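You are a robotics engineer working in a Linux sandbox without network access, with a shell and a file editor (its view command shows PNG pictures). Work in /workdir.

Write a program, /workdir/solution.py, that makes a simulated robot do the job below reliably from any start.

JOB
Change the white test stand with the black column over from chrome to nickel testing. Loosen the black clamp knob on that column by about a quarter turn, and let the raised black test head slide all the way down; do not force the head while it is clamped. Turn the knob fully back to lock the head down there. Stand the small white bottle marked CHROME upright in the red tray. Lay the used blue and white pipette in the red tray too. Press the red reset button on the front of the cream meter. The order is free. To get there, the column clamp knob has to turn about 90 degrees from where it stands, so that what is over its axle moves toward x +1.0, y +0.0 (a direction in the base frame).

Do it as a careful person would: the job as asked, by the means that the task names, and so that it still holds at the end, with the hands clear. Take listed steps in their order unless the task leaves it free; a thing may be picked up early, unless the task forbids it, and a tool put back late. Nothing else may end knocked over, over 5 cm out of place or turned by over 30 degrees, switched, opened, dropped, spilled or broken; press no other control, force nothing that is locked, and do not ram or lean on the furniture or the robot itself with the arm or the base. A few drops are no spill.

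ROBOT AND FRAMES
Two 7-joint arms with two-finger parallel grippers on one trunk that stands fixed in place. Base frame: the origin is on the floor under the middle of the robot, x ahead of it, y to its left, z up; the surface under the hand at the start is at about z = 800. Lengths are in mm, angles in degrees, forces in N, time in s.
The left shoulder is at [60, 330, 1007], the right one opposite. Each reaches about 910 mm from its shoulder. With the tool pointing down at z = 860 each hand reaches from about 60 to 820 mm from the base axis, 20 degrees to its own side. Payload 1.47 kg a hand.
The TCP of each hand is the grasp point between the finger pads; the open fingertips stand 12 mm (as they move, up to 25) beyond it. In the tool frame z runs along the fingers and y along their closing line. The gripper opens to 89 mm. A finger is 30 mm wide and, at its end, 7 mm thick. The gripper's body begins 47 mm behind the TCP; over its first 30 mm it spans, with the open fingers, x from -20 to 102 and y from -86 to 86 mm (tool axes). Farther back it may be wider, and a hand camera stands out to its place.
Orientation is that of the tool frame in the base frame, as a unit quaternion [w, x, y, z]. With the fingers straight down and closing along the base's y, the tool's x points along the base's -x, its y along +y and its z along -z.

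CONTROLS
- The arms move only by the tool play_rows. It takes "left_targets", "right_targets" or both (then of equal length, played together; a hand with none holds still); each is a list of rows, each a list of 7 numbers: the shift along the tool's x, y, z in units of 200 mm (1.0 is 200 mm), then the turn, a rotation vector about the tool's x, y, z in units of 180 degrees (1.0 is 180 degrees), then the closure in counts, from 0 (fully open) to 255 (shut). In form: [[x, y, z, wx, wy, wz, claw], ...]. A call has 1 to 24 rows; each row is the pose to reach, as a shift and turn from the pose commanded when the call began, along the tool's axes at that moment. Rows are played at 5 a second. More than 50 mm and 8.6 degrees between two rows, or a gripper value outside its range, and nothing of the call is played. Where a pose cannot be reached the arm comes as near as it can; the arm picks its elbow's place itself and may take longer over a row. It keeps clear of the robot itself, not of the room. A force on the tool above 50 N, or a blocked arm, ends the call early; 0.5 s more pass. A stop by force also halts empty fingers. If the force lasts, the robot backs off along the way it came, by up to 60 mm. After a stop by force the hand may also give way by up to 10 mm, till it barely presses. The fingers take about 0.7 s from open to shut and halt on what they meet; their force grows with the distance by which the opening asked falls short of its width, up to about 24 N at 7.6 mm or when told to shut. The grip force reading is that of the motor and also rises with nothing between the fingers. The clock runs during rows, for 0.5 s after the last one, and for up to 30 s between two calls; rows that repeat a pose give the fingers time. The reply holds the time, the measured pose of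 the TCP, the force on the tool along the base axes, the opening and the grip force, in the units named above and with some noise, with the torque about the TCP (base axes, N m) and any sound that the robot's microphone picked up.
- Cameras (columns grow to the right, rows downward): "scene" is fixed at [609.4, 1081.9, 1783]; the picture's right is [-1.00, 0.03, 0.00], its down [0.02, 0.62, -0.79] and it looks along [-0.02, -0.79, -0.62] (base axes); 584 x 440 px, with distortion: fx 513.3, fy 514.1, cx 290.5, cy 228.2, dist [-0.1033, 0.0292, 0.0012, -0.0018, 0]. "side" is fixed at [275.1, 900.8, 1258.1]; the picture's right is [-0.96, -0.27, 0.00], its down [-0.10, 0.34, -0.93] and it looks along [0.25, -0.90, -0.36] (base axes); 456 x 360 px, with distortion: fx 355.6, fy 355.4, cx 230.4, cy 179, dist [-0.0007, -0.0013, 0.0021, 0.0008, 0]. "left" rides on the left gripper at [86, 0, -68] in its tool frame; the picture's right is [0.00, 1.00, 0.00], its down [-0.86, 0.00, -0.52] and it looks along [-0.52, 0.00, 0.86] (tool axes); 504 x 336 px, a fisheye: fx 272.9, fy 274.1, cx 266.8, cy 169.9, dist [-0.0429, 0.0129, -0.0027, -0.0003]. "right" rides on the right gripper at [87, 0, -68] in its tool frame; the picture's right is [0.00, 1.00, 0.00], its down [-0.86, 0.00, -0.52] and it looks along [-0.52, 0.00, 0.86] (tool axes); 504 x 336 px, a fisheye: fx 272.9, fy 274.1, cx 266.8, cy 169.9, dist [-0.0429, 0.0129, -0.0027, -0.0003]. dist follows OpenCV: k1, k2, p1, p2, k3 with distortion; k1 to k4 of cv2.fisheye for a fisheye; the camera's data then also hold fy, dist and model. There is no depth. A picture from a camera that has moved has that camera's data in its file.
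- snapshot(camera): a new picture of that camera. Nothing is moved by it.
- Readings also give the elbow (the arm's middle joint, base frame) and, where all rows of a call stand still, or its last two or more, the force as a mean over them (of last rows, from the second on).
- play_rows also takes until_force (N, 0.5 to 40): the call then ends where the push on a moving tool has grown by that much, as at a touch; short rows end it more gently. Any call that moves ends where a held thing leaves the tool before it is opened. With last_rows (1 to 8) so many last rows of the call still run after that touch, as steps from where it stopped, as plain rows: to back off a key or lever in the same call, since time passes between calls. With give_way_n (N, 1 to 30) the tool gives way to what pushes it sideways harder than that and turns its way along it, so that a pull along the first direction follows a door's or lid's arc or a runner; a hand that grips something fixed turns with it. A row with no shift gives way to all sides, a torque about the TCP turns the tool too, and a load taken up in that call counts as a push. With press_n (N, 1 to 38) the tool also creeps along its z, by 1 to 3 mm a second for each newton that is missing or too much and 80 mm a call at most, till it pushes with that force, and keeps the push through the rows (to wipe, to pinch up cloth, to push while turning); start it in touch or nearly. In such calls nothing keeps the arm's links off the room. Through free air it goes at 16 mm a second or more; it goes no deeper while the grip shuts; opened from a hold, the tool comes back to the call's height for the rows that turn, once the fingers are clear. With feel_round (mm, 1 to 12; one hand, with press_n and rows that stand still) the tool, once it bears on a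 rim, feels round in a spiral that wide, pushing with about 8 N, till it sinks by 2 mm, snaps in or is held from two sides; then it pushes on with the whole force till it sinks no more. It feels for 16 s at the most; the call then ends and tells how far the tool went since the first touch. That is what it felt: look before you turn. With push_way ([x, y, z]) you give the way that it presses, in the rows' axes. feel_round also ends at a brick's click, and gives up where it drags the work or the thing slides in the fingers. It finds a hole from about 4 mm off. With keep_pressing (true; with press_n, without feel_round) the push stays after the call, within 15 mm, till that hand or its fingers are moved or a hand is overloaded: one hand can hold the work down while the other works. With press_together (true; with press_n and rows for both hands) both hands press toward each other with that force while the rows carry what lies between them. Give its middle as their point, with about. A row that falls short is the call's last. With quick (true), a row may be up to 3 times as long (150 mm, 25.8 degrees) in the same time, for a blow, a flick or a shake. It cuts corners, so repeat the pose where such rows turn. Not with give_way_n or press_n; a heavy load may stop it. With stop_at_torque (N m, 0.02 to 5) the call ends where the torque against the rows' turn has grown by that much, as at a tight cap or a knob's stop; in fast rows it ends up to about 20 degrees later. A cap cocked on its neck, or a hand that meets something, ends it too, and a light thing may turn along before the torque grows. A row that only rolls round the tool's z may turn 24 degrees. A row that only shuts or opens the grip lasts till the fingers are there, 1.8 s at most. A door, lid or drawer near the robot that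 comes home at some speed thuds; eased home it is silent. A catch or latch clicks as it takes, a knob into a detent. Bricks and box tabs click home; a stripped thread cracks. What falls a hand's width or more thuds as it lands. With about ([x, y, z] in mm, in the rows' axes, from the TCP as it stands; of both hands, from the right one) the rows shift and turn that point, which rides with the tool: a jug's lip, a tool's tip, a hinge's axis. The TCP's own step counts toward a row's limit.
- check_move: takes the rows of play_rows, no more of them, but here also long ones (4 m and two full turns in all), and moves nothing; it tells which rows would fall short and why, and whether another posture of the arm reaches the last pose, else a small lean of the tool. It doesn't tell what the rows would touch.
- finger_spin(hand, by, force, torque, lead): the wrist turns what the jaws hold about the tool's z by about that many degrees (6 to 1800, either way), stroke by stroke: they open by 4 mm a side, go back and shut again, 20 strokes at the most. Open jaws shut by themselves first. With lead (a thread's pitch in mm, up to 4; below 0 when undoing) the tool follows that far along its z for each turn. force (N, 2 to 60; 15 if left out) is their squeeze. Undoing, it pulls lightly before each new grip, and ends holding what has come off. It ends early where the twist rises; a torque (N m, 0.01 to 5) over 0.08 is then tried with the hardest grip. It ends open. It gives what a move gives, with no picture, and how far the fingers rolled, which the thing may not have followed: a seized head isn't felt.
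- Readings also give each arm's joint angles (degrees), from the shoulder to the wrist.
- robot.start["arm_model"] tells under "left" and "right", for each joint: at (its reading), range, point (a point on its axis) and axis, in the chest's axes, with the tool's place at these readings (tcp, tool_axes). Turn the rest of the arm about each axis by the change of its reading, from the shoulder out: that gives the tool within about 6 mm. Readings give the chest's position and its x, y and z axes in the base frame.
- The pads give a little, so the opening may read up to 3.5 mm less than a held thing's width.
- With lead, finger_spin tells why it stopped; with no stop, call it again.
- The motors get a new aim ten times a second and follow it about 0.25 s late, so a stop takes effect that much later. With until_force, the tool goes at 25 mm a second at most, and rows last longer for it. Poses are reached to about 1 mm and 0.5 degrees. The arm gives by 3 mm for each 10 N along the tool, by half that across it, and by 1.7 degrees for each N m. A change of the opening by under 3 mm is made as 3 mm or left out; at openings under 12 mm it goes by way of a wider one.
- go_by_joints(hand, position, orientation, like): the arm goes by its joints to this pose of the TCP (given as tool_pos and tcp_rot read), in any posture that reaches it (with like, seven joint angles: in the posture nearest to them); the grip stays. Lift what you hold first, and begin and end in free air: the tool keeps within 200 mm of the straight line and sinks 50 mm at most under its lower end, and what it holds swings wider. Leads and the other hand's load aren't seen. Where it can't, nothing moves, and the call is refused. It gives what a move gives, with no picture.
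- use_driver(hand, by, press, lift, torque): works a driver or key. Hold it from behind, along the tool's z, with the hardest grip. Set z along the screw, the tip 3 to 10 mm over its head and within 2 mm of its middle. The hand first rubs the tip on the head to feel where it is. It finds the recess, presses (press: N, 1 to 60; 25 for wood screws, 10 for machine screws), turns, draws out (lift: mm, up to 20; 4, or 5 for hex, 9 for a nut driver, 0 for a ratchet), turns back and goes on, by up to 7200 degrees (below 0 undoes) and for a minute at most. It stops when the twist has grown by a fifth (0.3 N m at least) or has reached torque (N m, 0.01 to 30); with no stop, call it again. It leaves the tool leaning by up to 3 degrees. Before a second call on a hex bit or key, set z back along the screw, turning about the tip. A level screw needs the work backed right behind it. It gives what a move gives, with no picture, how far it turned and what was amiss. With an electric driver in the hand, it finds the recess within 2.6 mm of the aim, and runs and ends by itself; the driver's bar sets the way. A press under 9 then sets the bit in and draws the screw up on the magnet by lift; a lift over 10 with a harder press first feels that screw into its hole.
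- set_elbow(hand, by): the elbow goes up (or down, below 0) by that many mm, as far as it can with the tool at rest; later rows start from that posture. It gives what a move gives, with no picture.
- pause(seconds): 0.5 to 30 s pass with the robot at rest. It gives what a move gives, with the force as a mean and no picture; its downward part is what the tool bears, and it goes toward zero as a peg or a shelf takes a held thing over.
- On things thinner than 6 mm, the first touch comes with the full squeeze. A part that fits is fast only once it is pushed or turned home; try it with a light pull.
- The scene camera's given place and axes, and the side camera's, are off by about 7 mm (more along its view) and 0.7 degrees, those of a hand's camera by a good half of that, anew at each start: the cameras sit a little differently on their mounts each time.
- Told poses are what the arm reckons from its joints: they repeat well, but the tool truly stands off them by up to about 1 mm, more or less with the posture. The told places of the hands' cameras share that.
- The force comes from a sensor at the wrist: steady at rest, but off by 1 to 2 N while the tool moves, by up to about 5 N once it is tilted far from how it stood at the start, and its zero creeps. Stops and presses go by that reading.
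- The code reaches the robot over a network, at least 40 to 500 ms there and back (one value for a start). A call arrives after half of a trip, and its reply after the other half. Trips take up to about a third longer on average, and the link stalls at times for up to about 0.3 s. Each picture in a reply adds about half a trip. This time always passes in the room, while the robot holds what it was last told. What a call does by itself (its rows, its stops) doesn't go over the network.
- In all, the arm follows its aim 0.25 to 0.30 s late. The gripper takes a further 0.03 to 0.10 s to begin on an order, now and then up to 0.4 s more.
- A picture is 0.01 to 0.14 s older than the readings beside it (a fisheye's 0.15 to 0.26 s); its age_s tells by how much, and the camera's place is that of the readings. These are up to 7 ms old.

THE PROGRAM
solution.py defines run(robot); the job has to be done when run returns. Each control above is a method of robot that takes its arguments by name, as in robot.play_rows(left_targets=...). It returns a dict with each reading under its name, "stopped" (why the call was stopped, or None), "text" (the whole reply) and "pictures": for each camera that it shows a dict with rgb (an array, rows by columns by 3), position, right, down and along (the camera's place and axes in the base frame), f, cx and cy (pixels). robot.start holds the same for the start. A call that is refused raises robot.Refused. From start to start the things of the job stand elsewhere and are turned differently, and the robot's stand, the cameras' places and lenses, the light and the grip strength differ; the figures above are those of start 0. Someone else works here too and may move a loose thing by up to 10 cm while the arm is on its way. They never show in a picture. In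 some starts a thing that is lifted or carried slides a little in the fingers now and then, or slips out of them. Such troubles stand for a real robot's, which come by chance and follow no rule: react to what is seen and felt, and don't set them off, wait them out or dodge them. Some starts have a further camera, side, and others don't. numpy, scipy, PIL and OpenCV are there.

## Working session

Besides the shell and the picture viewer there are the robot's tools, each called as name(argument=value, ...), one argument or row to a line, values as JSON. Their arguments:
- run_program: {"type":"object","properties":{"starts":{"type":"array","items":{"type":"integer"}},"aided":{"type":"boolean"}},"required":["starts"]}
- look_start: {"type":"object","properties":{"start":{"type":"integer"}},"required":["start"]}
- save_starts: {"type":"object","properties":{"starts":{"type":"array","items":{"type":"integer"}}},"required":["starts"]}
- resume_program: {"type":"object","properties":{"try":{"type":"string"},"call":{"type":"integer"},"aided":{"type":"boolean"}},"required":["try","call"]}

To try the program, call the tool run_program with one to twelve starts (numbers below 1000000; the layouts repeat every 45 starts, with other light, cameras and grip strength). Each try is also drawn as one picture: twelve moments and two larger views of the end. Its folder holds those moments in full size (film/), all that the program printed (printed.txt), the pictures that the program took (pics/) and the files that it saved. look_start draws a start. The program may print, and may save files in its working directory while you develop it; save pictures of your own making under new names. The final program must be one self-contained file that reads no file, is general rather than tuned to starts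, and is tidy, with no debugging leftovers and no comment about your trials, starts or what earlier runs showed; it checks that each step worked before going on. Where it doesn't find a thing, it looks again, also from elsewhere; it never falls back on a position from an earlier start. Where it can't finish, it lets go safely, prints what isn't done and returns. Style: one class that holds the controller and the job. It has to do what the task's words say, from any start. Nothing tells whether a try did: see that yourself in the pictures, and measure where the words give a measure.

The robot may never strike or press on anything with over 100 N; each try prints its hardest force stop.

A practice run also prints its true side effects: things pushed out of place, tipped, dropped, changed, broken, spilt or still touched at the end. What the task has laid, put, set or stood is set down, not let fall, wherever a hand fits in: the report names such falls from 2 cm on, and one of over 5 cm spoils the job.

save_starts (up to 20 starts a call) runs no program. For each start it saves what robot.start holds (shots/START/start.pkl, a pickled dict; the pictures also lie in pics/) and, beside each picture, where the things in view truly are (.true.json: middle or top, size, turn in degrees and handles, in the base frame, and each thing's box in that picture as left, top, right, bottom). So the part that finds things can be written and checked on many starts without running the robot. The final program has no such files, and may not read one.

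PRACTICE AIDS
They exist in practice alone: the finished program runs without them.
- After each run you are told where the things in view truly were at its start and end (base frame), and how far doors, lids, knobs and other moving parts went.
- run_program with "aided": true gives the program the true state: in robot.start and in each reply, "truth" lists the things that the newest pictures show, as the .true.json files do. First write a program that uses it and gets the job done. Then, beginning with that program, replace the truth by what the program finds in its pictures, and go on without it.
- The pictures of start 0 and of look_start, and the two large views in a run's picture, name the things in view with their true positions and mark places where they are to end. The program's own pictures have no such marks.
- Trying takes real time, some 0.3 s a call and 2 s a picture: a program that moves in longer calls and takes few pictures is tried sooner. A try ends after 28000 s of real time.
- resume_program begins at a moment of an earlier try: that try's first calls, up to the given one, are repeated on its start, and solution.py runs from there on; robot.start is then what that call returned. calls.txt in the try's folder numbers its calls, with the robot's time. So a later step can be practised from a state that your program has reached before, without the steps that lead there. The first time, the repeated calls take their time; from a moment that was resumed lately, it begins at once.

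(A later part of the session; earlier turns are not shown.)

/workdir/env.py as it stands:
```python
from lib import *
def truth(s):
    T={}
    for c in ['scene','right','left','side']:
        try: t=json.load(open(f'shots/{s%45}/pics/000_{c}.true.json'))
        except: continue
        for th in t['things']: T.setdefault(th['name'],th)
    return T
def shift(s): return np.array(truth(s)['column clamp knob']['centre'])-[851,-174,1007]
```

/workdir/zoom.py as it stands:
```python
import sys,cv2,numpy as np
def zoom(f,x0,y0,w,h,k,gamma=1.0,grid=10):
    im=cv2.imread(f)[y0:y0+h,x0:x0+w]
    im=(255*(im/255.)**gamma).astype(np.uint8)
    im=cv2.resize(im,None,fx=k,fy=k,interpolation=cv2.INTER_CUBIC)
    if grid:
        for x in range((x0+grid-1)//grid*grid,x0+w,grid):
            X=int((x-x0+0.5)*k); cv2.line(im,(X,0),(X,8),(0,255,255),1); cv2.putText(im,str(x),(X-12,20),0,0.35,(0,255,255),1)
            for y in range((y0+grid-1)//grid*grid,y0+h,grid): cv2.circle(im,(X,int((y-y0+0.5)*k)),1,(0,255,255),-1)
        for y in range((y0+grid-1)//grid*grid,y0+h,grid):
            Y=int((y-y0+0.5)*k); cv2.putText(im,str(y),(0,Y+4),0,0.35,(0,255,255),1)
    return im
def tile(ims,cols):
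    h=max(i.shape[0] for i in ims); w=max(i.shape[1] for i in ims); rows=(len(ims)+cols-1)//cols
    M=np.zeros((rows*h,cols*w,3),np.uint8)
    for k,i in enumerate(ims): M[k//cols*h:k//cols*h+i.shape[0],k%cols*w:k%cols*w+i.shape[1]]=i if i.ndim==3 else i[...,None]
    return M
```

run_program(
  starts=[47,48,49,50,51,53,54,55],
)

```text
start 47: the program ran to its end; ended at 375 s after 164 calls; force stops 0; side effects: none; picture: runs/015_start47/film.png
truly, at the start (base frame, mm): column clamp knob middle [801.0, -174.0, 1007.0], turned to 0.0 degrees (shut 0.0, open 180.0); test head middle [720.0, -237.0, 1019.0], slid to 90.0 (shut 0.0, open 100.0); chrome electrolyte bottle middle [399.0, -532.0, 847.0], turned 87.0 degrees; reject tray top [415.0, 190.0, 804.0], turned -90.0 degrees; pipette middle [444.0, -134.0, 810.0], turned 51.0 degrees; bottle cap middle [502.0, -280.0, 888.0], turned -123.0 degrees; nickel electrolyte bottle middle [502.0, -280.0, 847.0], turned -123.0 degrees; test cell middle [663.0, -254.0, 971.0], slid to -2.0 (shut -2.0, open 4.0); reject tray middle [415.0, 190.0, 830.0], turned -90.0 degrees; end point knob middle [575.0, 31.0, 863.0], turned to 0.0 degrees (shut -60.0, open 60.0); balance knob middle [574.0, -33.0, 865.0], turned to 0.0 degrees (shut -120.0, open 120.0); water beaker middle [490.0, -384.0, 831.0], turned -138.0 degrees; pipette plunger middle [522.0, -37.0, 811.0], slid to -0.0 (shut 0.0, open 15.0); spanner middle [632.0, -229.0, 856.0], turned -82.0 degrees; rubber pad middle [625.0, -238.0, 845.0], turned -90.0 degrees; left tilt foot middle [584.0, 205.0, 819.0], turned to -0.0 degrees (shut 0.0, open 95.0)
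truly, at the end (base frame, mm): column clamp knob middle [801.0, -174.0, 915.0], turned to 0.0 degrees (shut 0.0, open 180.0); test head middle [720.0, -237.0, 927.0], slid to -2.4 (shut 0.0, open 100.0); chrome electrolyte bottle middle [384.0, 110.0, 851.0], turned -173.0 degrees; reject tray top [416.0, 190.0, 804.0], turned -90.0 degrees; pipette middle [423.0, 180.0, 814.0], turned 120.0 degrees; pipette plunger middle [360.0, 287.0, 815.0], slid to -0.0 (shut 0.0, open 15.0); anvil middle [428.0, -750.0, 1129.0], slid to -0.0 (shut -30.0, open 35.0); bottle cap middle [502.0, -280.0, 888.0], turned -123.0 degrees; diamond indenter middle [428.0, -750.0, 1256.0], slid to -0.0 (shut 0.0, open 5.0)
truly, parts that move: column clamp knob turns from 0 (shut) to 180 (open) degrees: 0 at the start, 0 to 89.6 on the way, 0 at the end; test head slides from 0 (shut) to 100 (open) mm: 90 at the start, -3.5 to 90 on the way, -2.4 at the end; test cell slides from -2 (shut) to 4 (open) mm: -2 at the start, -2 to 3.5 on the way, 2.4 at the end; end point knob turns from -60 (shut) to 60 (open) degrees: 0 at the start, 0 to 0 on the way, 0 at the end; balance knob turns from -120 (shut) to 120 (open) degrees: 0 at the start, 0 to 0 on the way, 0 at the end; pipette plunger slides from 0 (shut) to 15 (open) mm: -0 at the start, -0 to -0 on the way, -0 at the end; left tilt foot turns from 0 (shut) to 95 (open) degrees: -0 at the start, -0 to -0 on the way, -0 at the end; right tilt foot turns from 0 (shut) to 95 (open) degrees: -0 at the start, -0 to -0 on the way, -0 at the end
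Could not lay the pipette in the tray yet: the tray does not stay put
solution.py:524: RuntimeWarning: Mean of empty slice
  shades = np.nan_to_num(shades - np.nanmean(shades, 1, keepdims=True))
The changeover is done.

start 48: the program ran to its end; ended at 299 s after 128 calls; force stops 0; side effects: none; picture: runs/015_start48/film.png
truly, at the start (base frame, mm): column clamp knob middle [851.0, -174.0, 1007.0], turned to 0.0 degrees (shut 0.0, open 180.0); test head middle [770.0, -236.0, 1019.0], slid to 90.0 (shut 0.0, open 100.0); chrome electrolyte bottle middle [667.0, -525.0, 847.0], turned 21.0 degrees; reject tray top [463.0, 225.0, 804.0], turned -82.0 degrees; pipette middle [429.0, -90.0, 810.0], turned 96.0 degrees; pipette plunger middle [416.0, 34.0, 811.0], slid to -0.0 (shut 0.0, open 15.0); reject tray middle [463.0, 225.0, 830.0], turned -82.0 degrees; end point knob middle [625.0, 32.0, 863.0], turned to 0.0 degrees (shut -60.0, open 60.0); balance knob middle [624.0, -33.0, 865.0], turned to 0.0 degrees (shut -120.0, open 120.0); nickel electrolyte bottle middle [552.0, -280.0, 847.0], turned -123.0 degrees; test cell middle [713.0, -254.0, 971.0], slid to -2.0 (shut -2.0, open 4.0); left tilt foot middle [634.0, 205.0, 819.0], turned to -0.0 degrees (shut 0.0, open 95.0)
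truly, at the end (base frame, mm): column clamp knob middle [852.0, -175.0, 915.0], turned to -0.0 degrees (shut 0.0, open 180.0); test head middle [770.0, -237.0, 927.0], slid to -2.3 (shut 0.0, open 100.0); chrome electrolyte bottle middle [430.0, 153.0, 851.0], turned 80.0 degrees; reject tray top [463.0, 225.0, 804.0], turned -82.0 degrees; pipette middle [473.0, 214.0, 814.0], turned 130.0 degrees; pipette plunger middle [393.0, 308.0, 815.0], slid to -0.0 (shut 0.0, open 15.0); bottle cap middle [430.0, 153.0, 892.0], turned 80.0 degrees
truly, parts that move: column clamp knob turns from 0 (shut) to 180 (open) degrees: 0 at the start, 0 to 89.9 on the way, -0 at the end; test head slides from 0 (shut) to 100 (open) mm: 90 at the start, -4.1 to 90 on the way, -2.3 at the end; pipette plunger slides from 0 (shut) to 15 (open) mm: -0 at the start, -0 to -0 on the way, -0 at the end; end point knob turns from -60 (shut) to 60 (open) degrees: 0 at the start, 0 to 0 on the way, 0 at the end; balance knob turns from -120 (shut) to 120 (open) degrees: 0 at the start, 0 to 0 on the way, 0 at the end; test cell slides from -2 (shut) to 4 (open) mm: -2 at the start, -2 to 4 on the way, 2.3 at the end; left tilt foot turns from 0 (shut) to 95 (open) degrees: -0 at the start, -0 to -0 on the way, -0 at the end; right tilt foot turns from 0 (shut) to 95 (open) degrees: -0 at the start, -0 to -0 on the way, -0 at the end
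The changeover is done.

start 49: the program ran to its end; ended at 334 s after 136 calls; force stops 0; side effects: none; picture: runs/015_start49/film.png
truly, at the start (base frame, mm): column clamp knob middle [801.0, -74.0, 1007.0], turned to 0.0 degrees (shut 0.0, open 180.0); test head middle [720.0, -137.0, 1019.0], slid to 90.0 (shut 0.0, open 100.0); chrome electrolyte bottle middle [582.0, -420.0, 847.0], turned -128.0 degrees; reject tray top [490.0, 480.0, 804.0], turned 82.0 degrees; pipette middle [396.0, 60.0, 810.0], turned -127.0 degrees; bottle cap middle [502.0, -180.0, 888.0], turned -123.0 degrees; test cell middle [663.0, -154.0, 971.0], slid to -2.0 (shut -2.0, open 4.0); nickel electrolyte bottle middle [502.0, -180.0, 847.0], turned -123.0 degrees; pipette plunger middle [321.0, -39.0, 811.0], slid to -0.0 (shut 0.0, open 15.0); water beaker middle [490.0, -284.0, 831.0], turned -138.0 degrees; spanner middle [632.0, -129.0, 856.0], turned -82.0 degrees; list key middle [585.0, 163.0, 879.0], slid to -0.0 (shut 0.0, open 2.0); waste beaker middle [485.0, -346.0, 831.0], turned -140.0 degrees; rubber pad middle [625.0, -138.0, 845.0], turned -90.0 degrees; end point knob middle [575.0, 131.0, 863.0], turned to 0.0 degrees (shut -60.0, open 60.0); balance knob middle [574.0, 67.0, 865.0], turned to 0.0 degrees (shut -120.0, open 120.0)
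truly, at the end (base frame, mm): column clamp knob middle [801.0, -74.0, 916.0], turned to 0.0 degrees (shut 0.0, open 180.0); test head middle [720.0, -137.0, 928.0], slid to -0.6 (shut 0.0, open 100.0); chrome electrolyte bottle middle [454.0, 409.0, 851.0], turned -9.0 degrees; reject tray top [490.0, 480.0, 804.0], turned 82.0 degrees; pipette middle [497.0, 469.0, 814.0], turned 114.0 degrees; anvil middle [428.0, -650.0, 1129.0], slid to -0.0 (shut -30.0, open 35.0); diamond indenter middle [428.0, -650.0, 1256.0], slid to -0.0 (shut 0.0, open 5.0); handwheel middle [424.0, -650.0, 1009.0], turned to -0.0 degrees (shut -1350.0, open 1560.0)
truly, parts that move: column clamp knob turns from 0 (shut) to 180 (open) degrees: 0 at the start, 0 to 90 on the way, 0 at the end; test head slides from 0 (shut) to 100 (open) mm: 90 at the start, -2.5 to 90 on the way, -0.6 at the end; test cell slides from -2 (shut) to 4 (open) mm: -2 at the start, -2 to 2.5 on the way, 0.6 at the end; pipette plunger slides from 0 (shut) to 15 (open) mm: -0 at the start, -0 to -0 on the way, -0 at the end; list key slides from 0 (shut) to 2 (open) mm: -0 at the start, -0 to -0 on the way, -0 at the end; end point knob turns from -60 (shut) to 60 (open) degrees: 0 at the start, 0 to 0 on the way, 0 at the end; balance knob turns from -120 (shut) to 120 (open) degrees: 0 at the start, 0 to 0 on the way, 0 at the end; anvil slides from -30 (shut) to 35 (open) mm: -0 at the start, -0 to -0 on the way, -0 at the end
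The changeover is done.

start 50: the program ran to its end; ended at 531 s after 207 calls; force stops 0; side effects: none; picture: runs/015_start50/film.png
truly, at the start (base frame, mm): column clamp knob middle [801.0, -124.0, 1007.0], turned to 0.0 degrees (shut 0.0, open 180.0); test head middle [720.0, -186.0, 1019.0], slid to 90.0 (shut 0.0, open 100.0); chrome electrolyte bottle middle [473.0, -149.0, 847.0], turned 107.0 degrees; reject tray top [400.0, 219.0, 804.0], turned 88.0 degrees; pipette middle [441.0, -30.0, 810.0], turned 179.0 degrees; bottle cap middle [473.0, -149.0, 888.0], turned 107.0 degrees; test cell middle [663.0, -204.0, 971.0], slid to -2.0 (shut -2.0, open 4.0); nickel electrolyte bottle middle [502.0, -230.0, 847.0], turned -123.0 degrees; pipette plunger middle [317.0, -28.0, 811.0], slid to -0.0 (shut 0.0, open 15.0); water beaker middle [490.0, -333.0, 831.0], turned -138.0 degrees; reject tray middle [400.0, 219.0, 830.0], turned 88.0 degrees; spanner middle [632.0, -179.0, 856.0], turned -82.0 degrees; balance knob middle [574.0, 17.0, 865.0], turned to 0.0 degrees (shut -120.0, open 120.0); rubber pad middle [625.0, -188.0, 845.0], turned -90.0 degrees; waste beaker middle [485.0, -396.0, 831.0], turned -140.0 degrees; end point knob middle [575.0, 82.0, 863.0], turned to 0.0 degrees (shut -60.0, open 60.0)
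truly, at the end (base frame, mm): column clamp knob middle [801.0, -124.0, 915.0], turned to 0.0 degrees (shut 0.0, open 180.0); test head middle [720.0, -186.0, 927.0], slid to -2.0 (shut 0.0, open 100.0); chrome electrolyte bottle middle [374.0, 136.0, 851.0], turned 37.0 degrees; reject tray top [400.0, 219.0, 804.0], turned 88.0 degrees; pipette middle [405.0, 208.0, 815.0], turned 119.0 degrees; pipette plunger middle [346.0, 317.0, 815.0], slid to -0.0 (shut 0.0, open 15.0); anvil middle [428.0, -700.0, 1129.0], slid to -0.0 (shut -30.0, open 35.0); diamond indenter middle [428.0, -700.0, 1256.0], slid to -0.0 (shut 0.0, open 5.0); handwheel middle [424.0, -700.0, 1009.0], turned to -0.0 degrees (shut -1350.0, open 1560.0); bottle cap middle [374.0, 136.0, 892.0], turned 37.0 degrees; reject tray middle [400.0, 219.0, 830.0], turned 88.0 degrees
truly, parts that move: column clamp knob turns from 0 (shut) to 180 (open) degrees: 0 at the start, 0 to 90.3 on the way, 0 at the end; test head slides from 0 (shut) to 100 (open) mm: 90 at the start, -3.2 to 90 on the way, -2 at the end; test cell slides from -2 (shut) to 4 (open) mm: -2 at the start, -2 to 3.1 on the way, 1.9 at the end; pipette plunger slides from 0 (shut) to 15 (open) mm: -0 at the start, -0 to -0 on the way, -0 at the end; balance knob turns from -120 (shut) to 120 (open) degrees: 0 at the start, 0 to 0 on the way, 0 at the end; end point knob turns from -60 (shut) to 60 (open) degrees: 0 at the start, 0 to 0 on the way, 0 at the end; anvil slides from -30 (shut) to 35 (open) mm: -0 at the start, -0 to -0 on the way, -0 at the end; diamond indenter slides from 0 (shut) to 5 (open) mm: -0 at the start, -0 to -0 on the way, -0 at the end
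Could not lay the pipette in the tray yet: the tray does not stay put
solution.py:524: RuntimeWarning: Mean of empty slice
  shades = np.nan_to_num(shades - np.nanmean(shades, 1, keepdims=True))
Could not stand the chrome bottle in the tray yet: the tray does not stay put
The changeover is done.

start 51: the program ran to its end; ended at 384 s after 165 calls; force stops 0; side effects: none; picture: runs/015_start51/film.png
truly, at the start (base frame, mm): column clamp knob middle [801.0, -124.0, 1007.0], turned to 0.0 degrees (shut 0.0, open 180.0); test head middle [720.0, -187.0, 1019.0], slid to 90.0 (shut 0.0, open 100.0); chrome electrolyte bottle middle [595.0, -378.0, 847.0], turned -112.0 degrees; reject tray top [482.0, 420.0, 804.0], turned 167.0 degrees; pipette middle [415.0, 0.0, 810.0], turned 156.0 degrees; test cell middle [663.0, -204.0, 971.0], slid to -2.0 (shut -2.0, open 4.0); nickel electrolyte bottle middle [502.0, -230.0, 847.0], turned -123.0 degrees; balance knob middle [574.0, 17.0, 865.0], turned to 0.0 degrees (shut -120.0, open 120.0); water beaker middle [490.0, -334.0, 831.0], turned -138.0 degrees; pipette plunger middle [301.0, 49.0, 811.0], slid to -0.0 (shut 0.0, open 15.0); spanner middle [632.0, -179.0, 856.0], turned -82.0 degrees; rubber pad middle [625.0, -188.0, 845.0], turned -90.0 degrees; end point knob middle [575.0, 81.0, 863.0], turned to 0.0 degrees (shut -60.0, open 60.0); right tilt foot middle [577.0, 7.0, 819.0], turned to -0.0 degrees (shut 0.0, open 95.0)
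truly, at the end (base frame, mm): column clamp knob middle [801.0, -124.0, 915.0], turned to -0.0 degrees (shut 0.0, open 180.0); test head middle [720.0, -187.0, 927.0], slid to -1.5 (shut 0.0, open 100.0); chrome electrolyte bottle middle [416.0, 397.0, 851.0], turned -12.0 degrees; reject tray top [482.0, 420.0, 804.0], turned 167.0 degrees; pipette middle [472.0, 430.0, 814.0], turned -44.0 degrees; bottle cap middle [416.0, 397.0, 892.0], turned -12.0 degrees; anvil middle [428.0, -700.0, 1129.0], slid to -0.0 (shut -30.0, open 35.0); diamond indenter middle [428.0, -700.0, 1256.0], slid to -0.0 (shut 0.0, open 5.0); handwheel middle [424.0, -700.0, 1009.0], turned to -0.0 degrees (shut -1350.0, open 1560.0)
truly, parts that move: column clamp knob turns from 0 (shut) to 180 (open) degrees: 0 at the start, 0 to 90.1 on the way, -0 at the end; test head slides from 0 (shut) to 100 (open) mm: 90 at the start, -4 to 90 on the way, -1.5 at the end; test cell slides from -2 (shut) to 4 (open) mm: -2 at the start, -2 to 4 on the way, 1.5 at the end; balance knob turns from -120 (shut) to 120 (open) degrees: 0 at the start, 0 to 0 on the way, 0 at the end; pipette plunger slides from 0 (shut) to 15 (open) mm: -0 at the start, -0 to -0 on the way, -0 at the end; end point knob turns from -60 (shut) to 60 (open) degrees: 0 at the start, 0 to 0 on the way, 0 at the end; right tilt foot turns from 0 (shut) to 95 (open) degrees: -0 at the start, -0 to -0 on the way, -0 at the end; anvil slides from -30 (shut) to 35 (open) mm: -0 at the start, -0 to -0 on the way, -0 at the end
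Could not lay the pipette in the tray yet: the fingers met something beside the pipette
The changeover is done.

start 53: the program ran to its end; ended at 331 s after 130 calls; force stops 0; side effects: none; picture: runs/015_start53/film.png
truly, at the start (base frame, mm): column clamp knob middle [751.0, -124.0, 1007.0], turned to 0.0 degrees (shut 0.0, open 180.0); test head middle [670.0, -187.0, 1019.0], slid to 90.0 (shut 0.0, open 100.0); chrome electrolyte bottle middle [533.0, -450.0, 847.0], turned -148.0 degrees; reject tray top [424.0, 437.0, 804.0], turned -27.0 degrees; pipette middle [346.0, -149.0, 810.0], turned 95.0 degrees; bottle cap middle [452.0, -230.0, 888.0], turned -123.0 degrees; test cell middle [613.0, -204.0, 971.0], slid to -2.0 (shut -2.0, open 4.0); nickel electrolyte bottle middle [452.0, -230.0, 847.0], turned -123.0 degrees; end point knob middle [525.0, 81.0, 863.0], turned to 0.0 degrees (shut -60.0, open 60.0); water beaker middle [440.0, -334.0, 831.0], turned -138.0 degrees; spanner middle [582.0, -179.0, 856.0], turned -82.0 degrees
truly, at the end (base frame, mm): column clamp knob middle [751.0, -124.0, 919.0], turned to -0.0 degrees (shut 0.0, open 180.0); test head middle [670.0, -187.0, 931.0], slid to 1.7 (shut 0.0, open 100.0); chrome electrolyte bottle middle [455.0, 375.0, 851.0], turned -48.0 degrees; reject tray top [424.0, 437.0, 804.0], turned -27.0 degrees; pipette middle [441.0, 438.0, 814.0], turned -175.0 degrees; anvil middle [378.0, -700.0, 1129.0], slid to -0.0 (shut -30.0, open 35.0); pipette plunger middle [317.0, 426.0, 815.0], slid to -0.0 (shut 0.0, open 15.0); diamond indenter middle [378.0, -700.0, 1256.0], slid to -0.0 (shut 0.0, open 5.0); bottle cap middle [455.0, 375.0, 892.0], turned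 -48.0 degrees; handwheel middle [374.0, -700.0, 1009.0], turned to -0.0 degrees (shut -1350.0, open 1560.0); waste beaker middle [435.0, -396.0, 831.0], turned -140.0 degrees; bottle cap middle [452.0, -230.0, 888.0], turned -123.0 degrees; reject tray middle [424.0, 437.0, 830.0], turned -27.0 degrees; water beaker middle [440.0, -334.0, 831.0], turned -138.0 degrees
truly, parts that move: column clamp knob turns from 0 (shut) to 180 (open) degrees: 0 at the start, 0 to 90.8 on the way, -0 at the end; test head slides from 0 (shut) to 100 (open) mm: 90 at the start, 0.4 to 90 on the way, 1.7 at the end; test cell slides from -2 (shut) to 4 (open) mm: -2 at the start, -2 to -0.4 on the way, -1.7 at the end; end point knob turns from -60 (shut) to 60 (open) degrees: 0 at the start, 0 to 0 on the way, 0 at the end; left tilt foot turns from 0 (shut) to 95 (open) degrees: -0 at the start, -0 to -0 on the way, -0 at the end; pipette plunger slides from 0 (shut) to 15 (open) mm: -0 at the start, -0 to -0 on the way, -0 at the end; balance knob turns from -120 (shut) to 120 (open) degrees: 0 at the start, 0 to 0 on the way, 0 at the end; clip lever turns from 0 (shut) to 26 (open) degrees: -0 at the start, -0 to -0 on the way, -0 at the end
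The changeover is done.

start 54: the program ran to its end; ended at 310 s after 128 calls; force stops 0; side effects: none; picture: runs/015_start54/film.png
truly, at the start (base frame, mm): column clamp knob middle [751.0, -174.0, 1007.0], turned to 0.0 degrees (shut 0.0, open 180.0); test head middle [670.0, -237.0, 1019.0], slid to 90.0 (shut 0.0, open 100.0); chrome electrolyte bottle middle [289.0, -393.0, 847.0], turned -86.0 degrees; reject tray top [365.0, 190.0, 804.0], turned -90.0 degrees; pipette middle [428.0, -71.0, 810.0], turned -87.0 degrees; bottle cap middle [289.0, -393.0, 888.0], turned -86.0 degrees; test cell middle [613.0, -254.0, 971.0], slid to -2.0 (shut -2.0, open 4.0); nickel electrolyte bottle middle [452.0, -280.0, 847.0], turned -123.0 degrees; pipette plunger middle [434.0, -194.0, 811.0], slid to -0.0 (shut 0.0, open 15.0); water beaker middle [440.0, -384.0, 831.0], turned -138.0 degrees; spanner middle [582.0, -229.0, 856.0], turned -82.0 degrees; rubber pad middle [575.0, -238.0, 845.0], turned -90.0 degrees; balance knob middle [524.0, -33.0, 865.0], turned to 0.0 degrees (shut -120.0, open 120.0)
truly, at the end (base frame, mm): column clamp knob middle [751.0, -174.0, 915.0], turned to 0.0 degrees (shut 0.0, open 180.0); test head middle [670.0, -237.0, 927.0], slid to -2.1 (shut 0.0, open 100.0); chrome electrolyte bottle middle [342.0, 109.0, 851.0], turned 12.0 degrees; reject tray top [365.0, 190.0, 804.0], turned -90.0 degrees; pipette middle [358.0, 202.0, 814.0], turned -58.0 degrees; bottle cap middle [452.0, -280.0, 888.0], turned -123.0 degrees; anvil middle [378.0, -750.0, 1129.0], slid to -0.0 (shut -30.0, open 35.0); waste beaker middle [435.0, -446.0, 831.0], turned -140.0 degrees; water beaker middle [440.0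, -384.0, 831.0], turned -138.0 degrees; diamond indenter middle [378.0, -750.0, 1256.0], slid to -0.0 (shut 0.0, open 5.0); handwheel middle [374.0, -750.0, 1009.0], turned to -0.0 degrees (shut -1350.0, open 1560.0); nickel electrolyte bottle middle [452.0, -280.0, 847.0], turned -123.0 degrees; reject tray middle [365.0, 190.0, 830.0], turned -90.0 degrees
truly, parts that move: column clamp knob turns from 0 (shut) to 180 (open) degrees: 0 at the start, 0 to 91.3 on the way, 0 at the end; test head slides from 0 (shut) to 100 (open) mm: 90 at the start, -3.5 to 90 on the way, -2.1 at the end; test cell slides from -2 (shut) to 4 (open) mm: -2 at the start, -2 to 3.4 on the way, 2.1 at the end; pipette plunger slides from 0 (shut) to 15 (open) mm: -0 at the start, -0 to -0 on the way, -0 at the end; balance knob turns from -120 (shut) to 120 (open) degrees: 0 at the start, 0 to 0 on the way, 0 at the end; left tilt foot turns from 0 (shut) to 95 (open) degrees: -0 at the start, -0 to -0 on the way, -0 at the end; right tilt foot turns from 0 (shut) to 95 (open) degrees: -0 at the start, -0 to -0 on the way, -0 at the end; anvil slides from -30 (shut) to 35 (open) mm: -0 at the start, -0 to -0 on the way, -0 at the end
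solution.py:524: RuntimeWarning: Mean of empty slice
  shades = np.nan_to_num(shades - np.nanmean(shades, 1, keepdims=True))
The changeover is done.

start 55: the program ran to its end; ended at 465 s after 177 calls; force stops 0; side effects: none; picture: runs/015_start55/film.png
truly, at the start (base frame, mm): column clamp knob middle [751.0, -124.0, 1007.0], turned to 0.0 degrees (shut 0.0, open 180.0); test head middle [670.0, -187.0, 1019.0], slid to 90.0 (shut 0.0, open 100.0); chrome electrolyte bottle middle [444.0, -95.0, 847.0], turned 35.0 degrees; reject tray top [396.0, 404.0, 804.0], turned -90.0 degrees; pipette middle [386.0, 64.0, 810.0], turned 30.0 degrees; bottle cap middle [444.0, -95.0, 888.0], turned 35.0 degrees; bottle cap middle [452.0, -230.0, 888.0], turned -123.0 degrees; test cell middle [613.0, -204.0, 971.0], slid to -2.0 (shut -2.0, open 4.0); nickel electrolyte bottle middle [452.0, -230.0, 847.0], turned -123.0 degrees; end point knob middle [525.0, 81.0, 863.0], turned to 0.0 degrees (shut -60.0, open 60.0); balance knob middle [524.0, 17.0, 865.0], turned to 0.0 degrees (shut -120.0, open 120.0); spanner middle [582.0, -179.0, 856.0], turned -82.0 degrees; rubber pad middle [575.0, -188.0, 845.0], turned -90.0 degrees; water beaker middle [440.0, -334.0, 831.0], turned -138.0 degrees; pipette plunger middle [494.0, 126.0, 811.0], slid to -0.0 (shut 0.0, open 15.0); right tilt foot middle [527.0, 7.0, 819.0], turned to -0.0 degrees (shut 0.0, open 95.0)
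truly, at the end (base frame, mm): column clamp knob middle [751.0, -124.0, 915.0], turned to -0.0 degrees (shut 0.0, open 180.0); test head middle [670.0, -187.0, 927.0], slid to -2.1 (shut 0.0, open 100.0); chrome electrolyte bottle middle [372.0, 322.0, 851.0], turned -172.0 degrees; reject tray top [396.0, 404.0, 804.0], turned -90.0 degrees; pipette middle [387.0, 417.0, 815.0], turned -58.0 degrees; bottle cap middle [372.0, 322.0, 892.0], turned -172.0 degrees; anvil middle [378.0, -700.0, 1129.0], slid to -0.0 (shut -30.0, open 35.0); diamond indenter middle [378.0, -700.0, 1256.0], slid to -0.0 (shut 0.0, open 5.0); handwheel middle [374.0, -700.0, 1009.0], turned to -0.0 degrees (shut -1350.0, open 1560.0); reject tray middle [396.0, 404.0, 830.0], turned -90.0 degrees; waste beaker middle [435.0, -396.0, 831.0], turned -140.0 degrees; bottle cap middle [452.0, -230.0, 888.0], turned -123.0 degrees; water beaker middle [440.0, -334.0, 831.0], turned -138.0 degrees; pipette plunger middle [453.0, 311.0, 815.0], slid to -0.0 (shut 0.0, open 15.0)
truly, parts that move: column clamp knob turns from 0 (shut) to 180 (open) degrees: 0 at the start, 0 to 90.1 on the way, -0 at the end; test head slides from 0 (shut) to 100 (open) mm: 90 at the start, -3.3 to 90 on the way, -2.1 at the end; test cell slides from -2 (shut) to 4 (open) mm: -2 at the start, -2 to 3.2 on the way, 2.1 at the end; end point knob turns from -60 (shut) to 60 (open) degrees: 0 at the start, 0 to 0 on the way, 0 at the end; balance knob turns from -120 (shut) to 120 (open) degrees: 0 at the start, 0 to 0 on the way, 0 at the end; pipette plunger slides from 0 (shut) to 15 (open) mm: -0 at the start, -0 to -0 on the way, -0 at the end; right tilt foot turns from 0 (shut) to 95 (open) degrees: -0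 at the start, -0 to -0 on the way, -0 at the end; left tilt foot turns from 0 (shut) to 95 (open) degrees: -0 at the start, -0 to -0 on the way, -0 at the end
Could not stand the chrome bottle in the tray yet: the left hand was stopped in row 5 (left hand): the held thing left the tool; the commanded pose is now the measured one
solution.py:524: RuntimeWarning: Mean of empty slice
  shades = np.nan_to_num(shades - np.nanmean(shades, 1, keepdims=True))
The changeover is done.
```

```bash
cd /workdir && for s in 47 48 49 53; do echo == $s; grep -A45 'fit HEAD n3' runs/015_start$s/events.txt | grep -v 'fit HEAD n3' | awk 'NR>=4' | grep -v 'play grip r 1.*w 40\|follow r [0-9][0-9 ] .*w 40' | cut -c15-150 | head -17; done
```

```text
== 47
 play grip r 1 [ 791.3 -163.9 1006.8] F [-0.1  0.   0.2] w 23.2   
 play turn_knob r 15 [ 794.1 -164.  1013.4] F [ 0.2 -0.4  0. ] w 23.2   
 play follow r 9 [ 790.7 -163.2 1005.8] F [ 0.4 -0.3  0.3] w 40.5 k45 M-0.04  
 play grip r 1 [ 790.8 -163.5 1006.8] F [0.  0.1 0. ] w 22.3 k45 M-0.07  
 play turn_knob r 15 [ 793.8 -162.9 1012. ] F [ 0.2  2.6 -4.2] w 22.3 k45 M0.02  
 play feel r 15 [ 793.8 -162.7 1002.8] F [ 0.2  3.1 -3.8] w 22.3 k90 M-0.04  
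 play feel r 18 [ 793.7 -163.   932. ] F [ 0.   2.8 -3.7] w 22.3 k90 M-0.01  
 play feel r 22 [ 793.6 -162.8  920.7] F [-1.3  1.8 -1.1] w 22.3 k90 M-0.08 stopped in row 20 (right hand): the force on the tool change
 play follow r 1 [ 793.6 -162.8  920.7] F [ 0.   0.9 -0.7] w 22.3 k90 M-0.05  
 play turn_knob r 22 [ 790.9 -162.8  916.2] F [-0.1 -0.3 -0.6] w 22.3 k90 M-0.13  
 play follow r 7 [ 794.  -163.7  922.6] F [-0.1 -0.3  0.1] w 40.0 k55 M-0.05  
 play grip r 1 [ 793.6 -163.8  921.9] F [-2.  -0.7 -0.2] w 22.8 k55 M-0.08  
 play turn_knob r 22 [ 790.6 -163.7  916.4] F [-2.  -0.6 -0.2] w 22.8 k55 M-0.02  
 play follow r 8 [ 794.1 -164.1  922.4] F [ 0.  -0.1  0.1] w 40.0 k20 M-0.03  
 play grip r 1 [ 793.8 -164.3  922.1] F [0.3 0.3 0.2] w 23.2 k20 M0.01  
 play turn_knob r 22 [ 790.6 -164.1  918.8] F [-3.2  0.1 -0.2] w 22.8 k20 M0.02 stopped in row 17 (right hand): the torque grew by the a
 play turn_knob r 1 [ 790.5 -164.1  918.5] F [-1.  -0.3 -0.3] w 22.8 k-3 M-0.05  
== 48
 play grip r 1 [ 841.7 -163.  1007.3] F [0.8 0.3 1.4] w 23.1   
 play turn_knob r 15 [ 844.4 -163.3 1013.7] F [0.5 0.  1.1] w 23.1   
 play follow r 9 [ 841.2 -163.9 1007.3] F [0.8 0.6 0.8] w 40.4 k45 M0.12  
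 play grip r 1 [ 841.3 -163.8 1007.4] F [0.8 0.8 1. ] w 22.4 k45 M0.15  
 play turn_knob r 15 [ 844.  -163.5 1012.3] F [-0.6  0.5 -3.5] w 22.4 k45 M0.16  
 play feel r 15 [ 844.3 -163.4 1003.8] F [-0.6  0.5 -3.2] w 22.4 k90 M0.14  
 play feel r 18 [ 844.1 -163.4  933.2] F [-0.3  0.3 -2.9] w 22.4 k90 M0.16  
 play feel r 22 [ 844.1 -163.5  920.4] F [ 1.2  0.6 -0.1] w 22.4 k90 M0.10 stopped in row 17 (right hand): the force on the tool changed
 play follow r 1 [ 844.1 -163.4  922.1] F [ 0.3  0.5 -0.5] w 22.4 k90 M0.12  
 play turn_knob r 22 [ 841.  -162.6  917. ] F [-2.9  1.   0.4] w 22.4 k90 M0.20  
 play follow r 7 [ 845.2 -164.3  923. ] F [0.6 0.2 0.3] w 40.0 k55 M0.09  
 play grip r 1 [ 844.6 -164.3  922.1] F [-1.2  0.1  0.4] w 22.8 k55 M0.15  
 play turn_knob r 22 [ 841.  -164.2  916.9] F [-1.9 -0.2  1. ] w 22.8 k55 M0.21  
 play follow r 7 [ 843.7 -163.1  923.6] F [0.8 0.2 0.4] w 40.0 k20 M0.13  
 play grip r 1 [ 843.5 -163.2  923.4] F [0.1 0.2 0.7] w 23.1 k20 M0.16  
 play turn_knob r 22 [ 840.7 -163.   919.8] F [0.3 0.7 0.9] w 23.1 k20 M0.17 stopped in row 16 (right hand): the torque grew by the amou
 play turn_knob r 1 [ 840.4 -163.   919.5] F [2.7 1.3 1.2] w 23.1 k-2 M0.34  
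== 49
 play grip r 1 [ 791.5  -62.7 1006.5] F [0.4 0.4 2.2] w 23.0   
 play turn_knob r 15 [ 794.   -63.1 1012.8] F [0.6 0.1 0.4] w 23.0   
 play grip r 1 [ 790.3  -63.3 1006.4] F [ 0.2  0.1 -0.2] w 22.2 k45 M-0.08  
 play turn_knob r 15 [ 793.2  -63.1 1012.1] F [-0.7  0.6 -4.4] w 22.2 k45 M0.07  
 play feel r 15 [ 793.3  -62.8 1003.4] F [-1.1  0.  -3.7] w 22.2 k90 M0.01  
 play feel r 18 [793.2 -63.  932.9] F [-0.7  0.3 -3.7] w 22.2 k90 M0.02  
 play feel r 22 [793.2 -63.2 921.2] F [ 0.9  0.3 -1.1] w 22.2 k90 M0.00 stopped in row 16 (right hand): the force on the tool changed by
 play follow r 1 [793.2 -63.1 923.8] F [ 3.   0.5 -1.3] w 22.2 k90 M0.00  
 play turn_knob r 22 [790.3 -62.9 918.1] F [ 0.5  0.  -3.8] w 22.2 k90 M-0.02  
 play follow r 7 [793.2 -64.1 923.1] F [0.2 0.1 0. ] w 40.2 k55 M0.00  
 play grip r 1 [793.2 -64.  923.2] F [0.5 0.1 0. ] w 22.6 k55 M0.00  
 play turn_knob r 22 [790.3 -63.9 918. ] F [ 0.1 -0.1 -0.2] w 22.6 k55 M-0.06  
 play follow r 8 [793.4 -63.6 923. ] F [ 0.4  0.1 -0.2] w 40.2 k21 M0.00  
 play grip r 1 [793.5 -63.6 923.1] F [0.7 0.1 0.1] w 23.0 k21 M-0.01  
 play turn_knob r 22 [791.5 -63.6 919.9] F [-0.4 -0.3  0.3] w 22.6 k21 M0.03 stopped in row 16 (right hand): the torque grew by the amou
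 play turn_knob r 1 [791.4 -63.6 919.6] F [0.5 0.1 0. ] w 22.6 k-1 M-0.01  
 play follow r 7 [747.1 -52.9 959.9] F [ 0.2  0.2 -0.1] w 40.2 k-3 M-0.02  
== 53
 play grip r 1 [ 741.2 -114.5 1006. ] F [0.6 1.1 2. ] w 23.2   
 play turn_knob r 15 [ 744.  -114.3 1013.1] F [ 0.7 -0.5  3.2] w 23.2   
 play follow r 9 [ 741.2 -114.9 1005.2] F [ 0.2  1.  -0.2] w 40.4 k45 M0.02  
 play grip r 1 [ 741.3 -114.6 1005.9] F [0.7 1.4 2. ] w 22.4 k45 M0.04  
 play turn_knob r 15 [ 744.  -114.3 1011. ] F [ 1.2  3.  -4.9] w 22.4 k45 M0.04  
 play feel r 15 [ 743.9 -114.2 1001. ] F [ 0.8  3.4 -3.9] w 22.4 k90 M0.03  
 play feel r 18 [ 744.2 -114.4  931. ] F [ 0.7  3.4 -3.9] w 22.4 k90 M0.03  
 play feel r 22 [ 743.9 -114.2  923.6] F [-1.   1.8 -1.7] w 22.4 k90 M0.02 stopped in row 11 (right hand): the force on the tool changed
 play follow r 1 [ 743.9 -114.2  924.1] F [-2.8  0.7 -1.8] w 22.4 k90 M0.05  
 play turn_knob r 22 [ 741.4 -114.2  920.1] F [ 0.   1.1 -1.4] w 22.4 k90 M0.02  
 play follow r 7 [ 744.2 -114.8  922.5] F [ 0.5  0.4 -0.4] w 40.0 k55 M0.03  
 play grip r 1 [ 745.3 -115.   923.6] F [3.  1.1 0.8] w 22.8 k55 M0.00  
 play turn_knob r 22 [ 743.2 -114.7  919.3] F [4.8 1.4 2.3] w 22.8 k55 M0.02  
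 play follow r 8 [ 742.7 -114.8  919.8] F [ 0.4  0.6 -0.2] w 40.0 k20 M0.04  
 play grip r 1 [ 745.3 -114.4  923.5] F [5.9 1.4 2.4] w 23.2 k20 M-0.01  
 play turn_knob r 22 [ 742.9 -114.9  921.2] F [ 1.1  0.6 -0.1] w 22.8 k20 M0.03 stopped in row 16 (right hand): the torque grew by the a
 play turn_knob r 1 [ 743.  -114.9  921. ] F [1.3 0.6 0.2] w 22.8 k-3 M0.16  
```

```bash
cd /workdir && echo 51; grep -n -A22 'look 9 ' runs/015_start51/events.txt | cut -c1-210; grep 'fit PIP' runs/015_start51/events.txt; echo 55;  grep -n -B12 -A8 'left the tool' runs/015_start55/events.txt | cut -c1-210; grep 'fit BOT.*q0.[3-9]' runs/015_start55/events.txt
```

```text
51
51:  87.3  12.3 look 9 left work/put_pipette_away/put_away/carry/pick/locate [372.   19.  914.9]
52-        fit PIPETTE n1 [372.4  18.2 800.  156.2] q0.71
53-  88.7  12.3   play follow l 1 [372.8  18.5 900.5] F [-0.6 -0.3 -0.5] w 33.6   
54-  92.0  12.3   play feel l 15 [373.2  17.3 846.5] F [-0.1  0.   0.3] w 33.6  stopped in row 14 (left hand): the force on the tool changed by as much as was asked; the commanded pose now l 
55-  96.3  12.3   play follow l 16 [ 358.6  199.3 1150.9] F [-0.3 -0.2 -0.6] w 33.6   
56-  99.7  12.3   play follow l 12 [ 171.5  400.9 1150. ] F [-0.4  0.  -0.4] w 33.6   
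57- 101.4  12.3   play grip l 1 [ 171.5  400.9 1150. ] F [-0.4 -0.1 -0.4] w 88.8   
58- 104.8  12.4   play follow l 12 [ 358.6  198.8 1150.5] F [-0.3  0.3 -0.6] w 88.8   
59- 108.5  12.4   play follow l 13 [ 329.4  150.3 1179.3] F [ 0.   0.5 -0.4] w 88.8   
60- 108.5  12.4 look 10 left work/take_stock/survey [ 329.4  150.3 1179.3]
61- 113.7  12.5   play follow l 22 [ 432.7  149.3 1103.9] F [0.4 0.8 0. ] w 88.8   
62- 115.3  12.5   play follow l 3 [ 441.7  149.9 1096.8] F [0.2 1.3 0.1] w 88.8   
63- 115.3  12.5 look 11 left work/take_stock/survey [ 441.7  149.9 1096.8]
64- 118.9  12.5   play follow l 12 [ 439.7  419.8 1097.2] F [0.3 1.2 0.1] w 88.8   
65- 118.9  12.5 look 12 left work/take_stock/survey [ 439.7  419.8 1097.2]
66- 123.1  12.6   play follow l 15 [ 360.9  200.  1149.5] F [-0.5  0.  -0.4] w 88.8   
67- 126.5  12.6   play follow l 12 [ 169.2  399.2 1150.5] F [-0.6 -0.1 -0.5] w 88.8   
68- 130.0  12.6   play follow r 12 [ 360.  -199.9 1149.4] F [-0.2 -0.1 -0.4] w 88.8   
69- 133.2  12.6   play follow r 11 [ 330.1 -350.6 1180.3] F [-0.3 -0.4  0.2] w 88.8   
70- 133.2  12.7 look 13 right work/take_stock/survey [ 330.1 -350.6 1180.3]
71- 137.0  12.7   play follow r 13 [ 330.1  -49.6 1180.6] F [-0.2  0.2  0.2] w 88.8   
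72- 137.0  12.7 look 14 right work/take_stock/survey [ 330.1  -49.6 1180.6]
73- 142.2  12.8   play follow r 22 [ 428.8  -58.3 1107.5] F [-0.1 -0.1  0.4] w 88.8   
        fit PIPETTE n9 [372.6  18.6 800.  156.5] q0.67
        fit PIPETTE n9 [429.7 -11.3 800.  146. ] q0.14
        fit PIPETTE n9 [316.   49.8 800.  142.7] q0.16
        fit PIPETTE n1 [372.4  18.2 800.  156.2] q0.71
        fit PIPETTE n7 [385.6   1.2 800.  154.6] q0.32
        fit PIPETTE n7 [414.8 -12.7 800.  154.5] q0.66
        fit PIPETTE n7 [473.5 -45.4 800.  146. ] q0.16
        fit PIPETTE n7 [360.2  16.5 800.  146. ] q0.15
        fit PIPETTE n1 [416.7 -13.9 800.  154.5] q0.70
        fit PIPETTE n1 [508.4 394.8 804.  316.2] q0.72
55
78- 172.0  13.7   play follow r 19 [ 361.4 -197.8 1149.8] F [ 0.  -0.4  0. ] w 88.8   
79-        fit BOTTLE n1 [ 451.6 -230.3  800.     0. ] q0.43
80-        label ('nickel', np.float64(-186.2960656271174))
81- 175.8  13.8   play follow r 12 [ 169.4 -400.1 1150. ] F [ 0.  -0.4 -0.1] w 88.8   
82- 179.5  13.9   play follow l 12 [ 360.2  200.3 1150.6] F [ 0.  -0.1  0.1] w 33.5   
83- 181.5  13.9   play grip l 1 [ 360.2  200.4 1150.6] F [-0.1  0.   0.1] w 70.5   
84- 185.8  13.9   play follow l 15 [444.6 -93.3 938.3] F [ 0.1 -0.2 -0.1] w 70.5   
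85- 185.8  13.9 look 14 left work/put_bottle_away/put_away/carry/pick/locate [444.6 -93.3 938.3]
86-        fit BOTTLE n1 [443.7 -94.7 800.    0. ] q0.73
87- 187.9  14.0   play follow l 1 [443.6 -94.4 922.9] F [-0.2  0.1  0.2] w 70.5   
88- 191.9  14.0   play feel l 14 [443.2 -95.1 855.6] F [-0.1  0.   0.1] w 70.5   
89- 194.0  14.0   play grip l 1 [443.2 -95.2 854.7] F [ 0.1 -0.2  0.1] w 44.0   
90: 195.7  14.0   play follow l 7 [443.6 -95.4 905.6] F [-0.1  0.1 -0.9] w 23.5  stopped in row 5 (left hand): the held thing left the tool; the commanded pose is now the measured one 
91- 197.7  14.0   play feel l 20 [443.7 -95.7 898.2] F [ 0.  -0.4  0.4] w 23.5  stopped in row 6 (left hand): the force on the tool changed by as much as was asked; the commanded pose now li 
92- 199.6  14.0   play grip l 1 [443.9 -94.7 898.1] F [ 0.  -0.1  0.1] w 51.2   
93- 204.3  14.0   play follow l 17 [ 359.9  199.9 1149.8] F [-0.1 -0.2 -0.1] w 51.2   
94- 208.0  14.0   play follow l 12 [ 171.1  399.9 1149.3] F [-0.1  0.  -0.1] w 51.2   
95- 209.7  14.1   play grip l 1 [ 171.1  399.8 1149.3] F [-0.1 -0.2  0.1] w 88.8   
96- 213.4  14.1   play follow l 12 [ 358.9  199.9 1151.5] F [-0.1  0.   0. ] w 88.8   
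97- 217.4  14.1   play follow l 13 [ 329.9  150.5 1180.1] F [ 0.1  0.1 -0.1] w 88.8   
98- 217.4  14.1 look 15 left work/take_stock/survey [ 329.9  150.5 1180.1]
        fit BOTTLE n9 [443.5 -94.9 800.    0. ] q0.61
        fit BOTTLE n9 [ 451.5 -230.   800.     0. ] q0.64
        fit BOTTLE n9 [443.5 -94.9 800.    0. ] q0.61
        fit BOTTLE n1 [443.7 -95.  800.    0. ] q0.44
        fit BOTTLE n1 [ 451.6 -230.3  800.     0. ] q0.43
        fit BOTTLE n1 [443.7 -94.7 800.    0. ] q0.73
        fit BOTTLE n7 [ 451.3 -229.8  800.     0. ] q0.62
        fit BOTTLE n7 [444.5 -97.4 800.    0. ] q0.59
        fit BOTTLE n1 [445.2 -97.4 800.    0. ] q0.73
        fit BOTTLE n1 [371.3 322.6 804.  140. ] q0.93
```

```bash
cd /workdir && cat dv.py | head -40; for s in 47 48 49 50 51 53 54 55; do echo == $s; grep -B1 'fit TRAY n1' runs/015_start$s/events.txt | grep -v '^--' | sed 's/work.*locate//' | awk '{printf "%s ", $0; if (NR%2==0) print ""}' | cut -c14-130 | head -6; grep -m1 'fit TRAY n9' runs/015_start$s/events.txt; done
```

```text
import pickle,glob,time,sys
for f in sorted(glob.glob('src/[a-c]*.py')): exec(compile(open(f).read(),f,'exec'))
from zoom import tile
import env
DEBUG=True
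np.set_printoptions(precision=1,suppress=True,linewidth=160)
def load(run,calib=True):
    V=[SimpleNamespace(**d) for d in pickle.load(open(f'runs/{run}/views.pkl','rb'))]
    for v in V: v.rgb=v.rgb.astype(np.float32)
    for v in V: v.told_focal=getattr(v,'told_focal',v.focal)
    if calib:
        import os
        f=f'runs/{run}/mounts.pkl'
        if calib==2 or not os.path.exists(f): pickle.dump(calibrate([v for v in V if v.tag=='survey']),open(f,'wb'))
        M=pickle.load(open(f,'rb')); V=[mounted(v,M[v.hand]) for v in V]
    return V
def bgr(v,k=1,gamma=1): 
    im=(255*(np.clip(v.rgb[:,:,::-1],0,255)/255)**gamma).astype(np.uint8)
    return cv2.resize(im,None,fx=k,fy=k,interpolation=cv2.INTER_CUBIC)
def dots(im,v,P,k=1,col=(0,0,255),r=1):
    for u in project(v,np.reshape(P,(-1,3))): cv2.circle(im,tuple(np.round((u+.5)*k-.5).astype(int).tolist()),r,col,-1) if r else im.__setitem__((int(np.clip(round((u[1]+.5)*k-.5),0,im.shape[0]-1)),int(np.clip(round((u[0]+.5)*k-.5),0,im.shape[1]-1))),col)
    return im
def room(run): return env.shift(int(run.split('start')[1]))
RUNS=[r[5:] for r in sorted(glob.glob('runs/010_*'))]
def shots(n):
    st=pickle.load(open(f'shots/{n}/start.pkl','rb')); V=[]
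    for h in HANDS:
        p=st['pictures'][h]; w,*q=st[h+'_tcp_rot']; tool=np.array(st[h+'_tool_pos']),Rotation.from_quat([*q,w]).as_matrix()
        v=SimpleNamespace(hand=h,tool=tool,opening=89,rgb=p['rgb'].astype(np.float32),focal=np.array([p['f'],p['fy']]),centre=np.array([p['cx'],p['cy']]),bend=np.r_[p['dist'][::-1],1],tag='survey',truth=env.truth(n))
        v.told_focal=v.focal; v.place,v.axes=tool[0]+tool[1]@CAMERA_PLACE,tool[1]@CAMERA_AXES; V.append(v)
    return V
def toned(V):
    for h in HANDS:
        b=bench_colour([v for v in V if v.hand==h and v.tag=='survey'])
        for v in V:
            if v.hand==h: v.tones=tones(v,b)
    return V
def tone_im(v,n,k=1): 
    t=v.tones[n]; im=cv2.cvtColor(np.clip(np.nan_to_num(t)*140+40,0,255).astype(np.uint8),cv2.COLOR_GRAY2BGR); im[np.isnan(t)]=(v.rgb[np.isnan(t)]*.5+[80,0,0]); return cv2.resize(im,None,fx=k,fy=k)
def tsite(v,n):
== 47
look 10 left  [397.7 215.9 919.1]         fit TRAY n1 [413.4 194.7 800.   87.9] q0.36 
look 11 left  [396.9 215.7 989.2]         fit TRAY n1 [413.7 191.4 800.   88.6] q0.51 
RAY n1 [413.3 189.1 800.   20.1] q0.07         fit TRAY n1 [399.  178.9 800.   62.2] q0.05 
look 12 left  [398.4 219.3 918.9]         fit TRAY n1 [413.4 195.2 800.   88. ] q0.33 
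look 13 left  [397.7 219.2 989. ]         fit TRAY n1 [413.9 192.1 800.   88.7] q0.51 
RAY n1 [414.  188.9 800.   20.4] q0.07         fit TRAY n1 [381.6 226.  800.    0.1] q0.35 
        fit TRAY n9 [415.6 189.3 800.   90.1] q0.69
== 48
look 10 left  [441.5 249.8 918.2]         fit TRAY n1 [461.4 227.2 800.   96.9] q0.51 
look 14 right  [430.9 153.5 944.7]         fit TRAY n1 [460.6 223.2 800.   97.8] q0.52 
        fit TRAY n9 [462.5 224.8 800.   97.9] q0.70
== 49
look 10 left  [476.7 508.3 919. ]         fit TRAY n1 [490.  484.2 800.   81.2] q0.48 
look 11 left  [477.1 508.5 989.2]         fit TRAY n1 [490.3 481.9 800.   81.5] q0.58 
RAY n1 [495.  477.1 800.   13.7] q0.07         fit TRAY n1 [470.3 478.2 800.   46.3] q0.04 
look 12 left  [477.8 510.7 918.4]         fit TRAY n1 [489.8 483.9 800.   81.1] q0.51 
look 16 right  [455.  408.4 941.9]         fit TRAY n1 [490.1 480.2 800.   82.4] q0.59 
        fit TRAY n9 [489.8 479.7 800.   82.2] q0.79
== 50
look 10 left  [384.  246.4 918.7]         fit TRAY n1 [397.6 223.1 800.   85.9] q0.37 
look 11 left  [383.3 246.4 988.9]         fit TRAY n1 [398.8 220.5 800.   86.8] q0.52 
RAY n1 [391.2 220.2 800.   19.7] q0.07         fit TRAY n1 [385.9 206.5 800.   55.6] q0.03 
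look 12 left  [383.5 247.6 918.9]         fit TRAY n1 [397.5 223.1 800.   85.9] q0.37 
look 13 left  [383.5 248.  989. ]         fit TRAY n1 [398.8 221.2 800.   86.6] q0.52 
RAY n1 [392.2 220.1 800.   19.3] q0.07         fit TRAY n1 [380.3 201.7 800.   52.5] q0.04 
        fit TRAY n9 [399.7 218.6 800.   88.1] q0.66
== 51
look 19 right  [416.1 394.7 943.1]         fit TRAY n1 [484.5 420.9 800.  166.4] q0.53 
look 29 left  [506.7 398.  919.1]         fit TRAY n1 [487.  418.5 800.  167.9] q0.48 
look 30 left  [506.7 398.  989.4]         fit TRAY n1 [483.6 419.4 800.  167.3] q0.59 
RAY n1 [482.3 422.4 800.   56.4] q0.07         fit TRAY n1 [509.4 378.9 800.   76.4] q0.37 
look 31 left  [505.5 396.6 919. ]         fit TRAY n1 [486.  418.3 800.  167.8] q0.48 
        fit TRAY n9 [525.2 444.9 800.   76.6] q0.44
== 53
look 10 left  [394.5 434.2 918.5]         fit TRAY n1 [420.3 438.3 800.  152.1] q0.48 
look 14 right  [454.6 374.7 942.8]         fit TRAY n1 [424.5 437.1 800.  153.2] q0.70 
        fit TRAY n9 [424.3 436.7 800.  153.4] q0.74
== 54
look 10 left  [382.9 163.2 920.4]         fit TRAY n1 [366.6 188.4 800.   90. ] q0.60 
look 14 right  [342.8 108.3 944.3]         fit TRAY n1 [360.6 187.6 800.   89.7] q0.49 
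        fit TRAY n9 [366.2 190.  800.   90.2] q0.62
== 55
look 10 left  [412.2 377.3 919.1]         fit TRAY n1 [396.2 400.7 800.   88.8] q0.52 
look 30 left  [372.2 324.  944. ]         fit TRAY n1 [394.1 402.9 800.   90.1] q0.47 
look 31 left  [ 372.7  323.6 1013.9]         fit TRAY n1 [394.7 403.5 800.   90.1] q0.61 
look 32 left  [370.5 324.2 943.9]         fit TRAY n1 [394.5 403.  800.   90.2] q0.50 
        fit TRAY n9 [395.5 403.7 800.   89.8] q0.77
```

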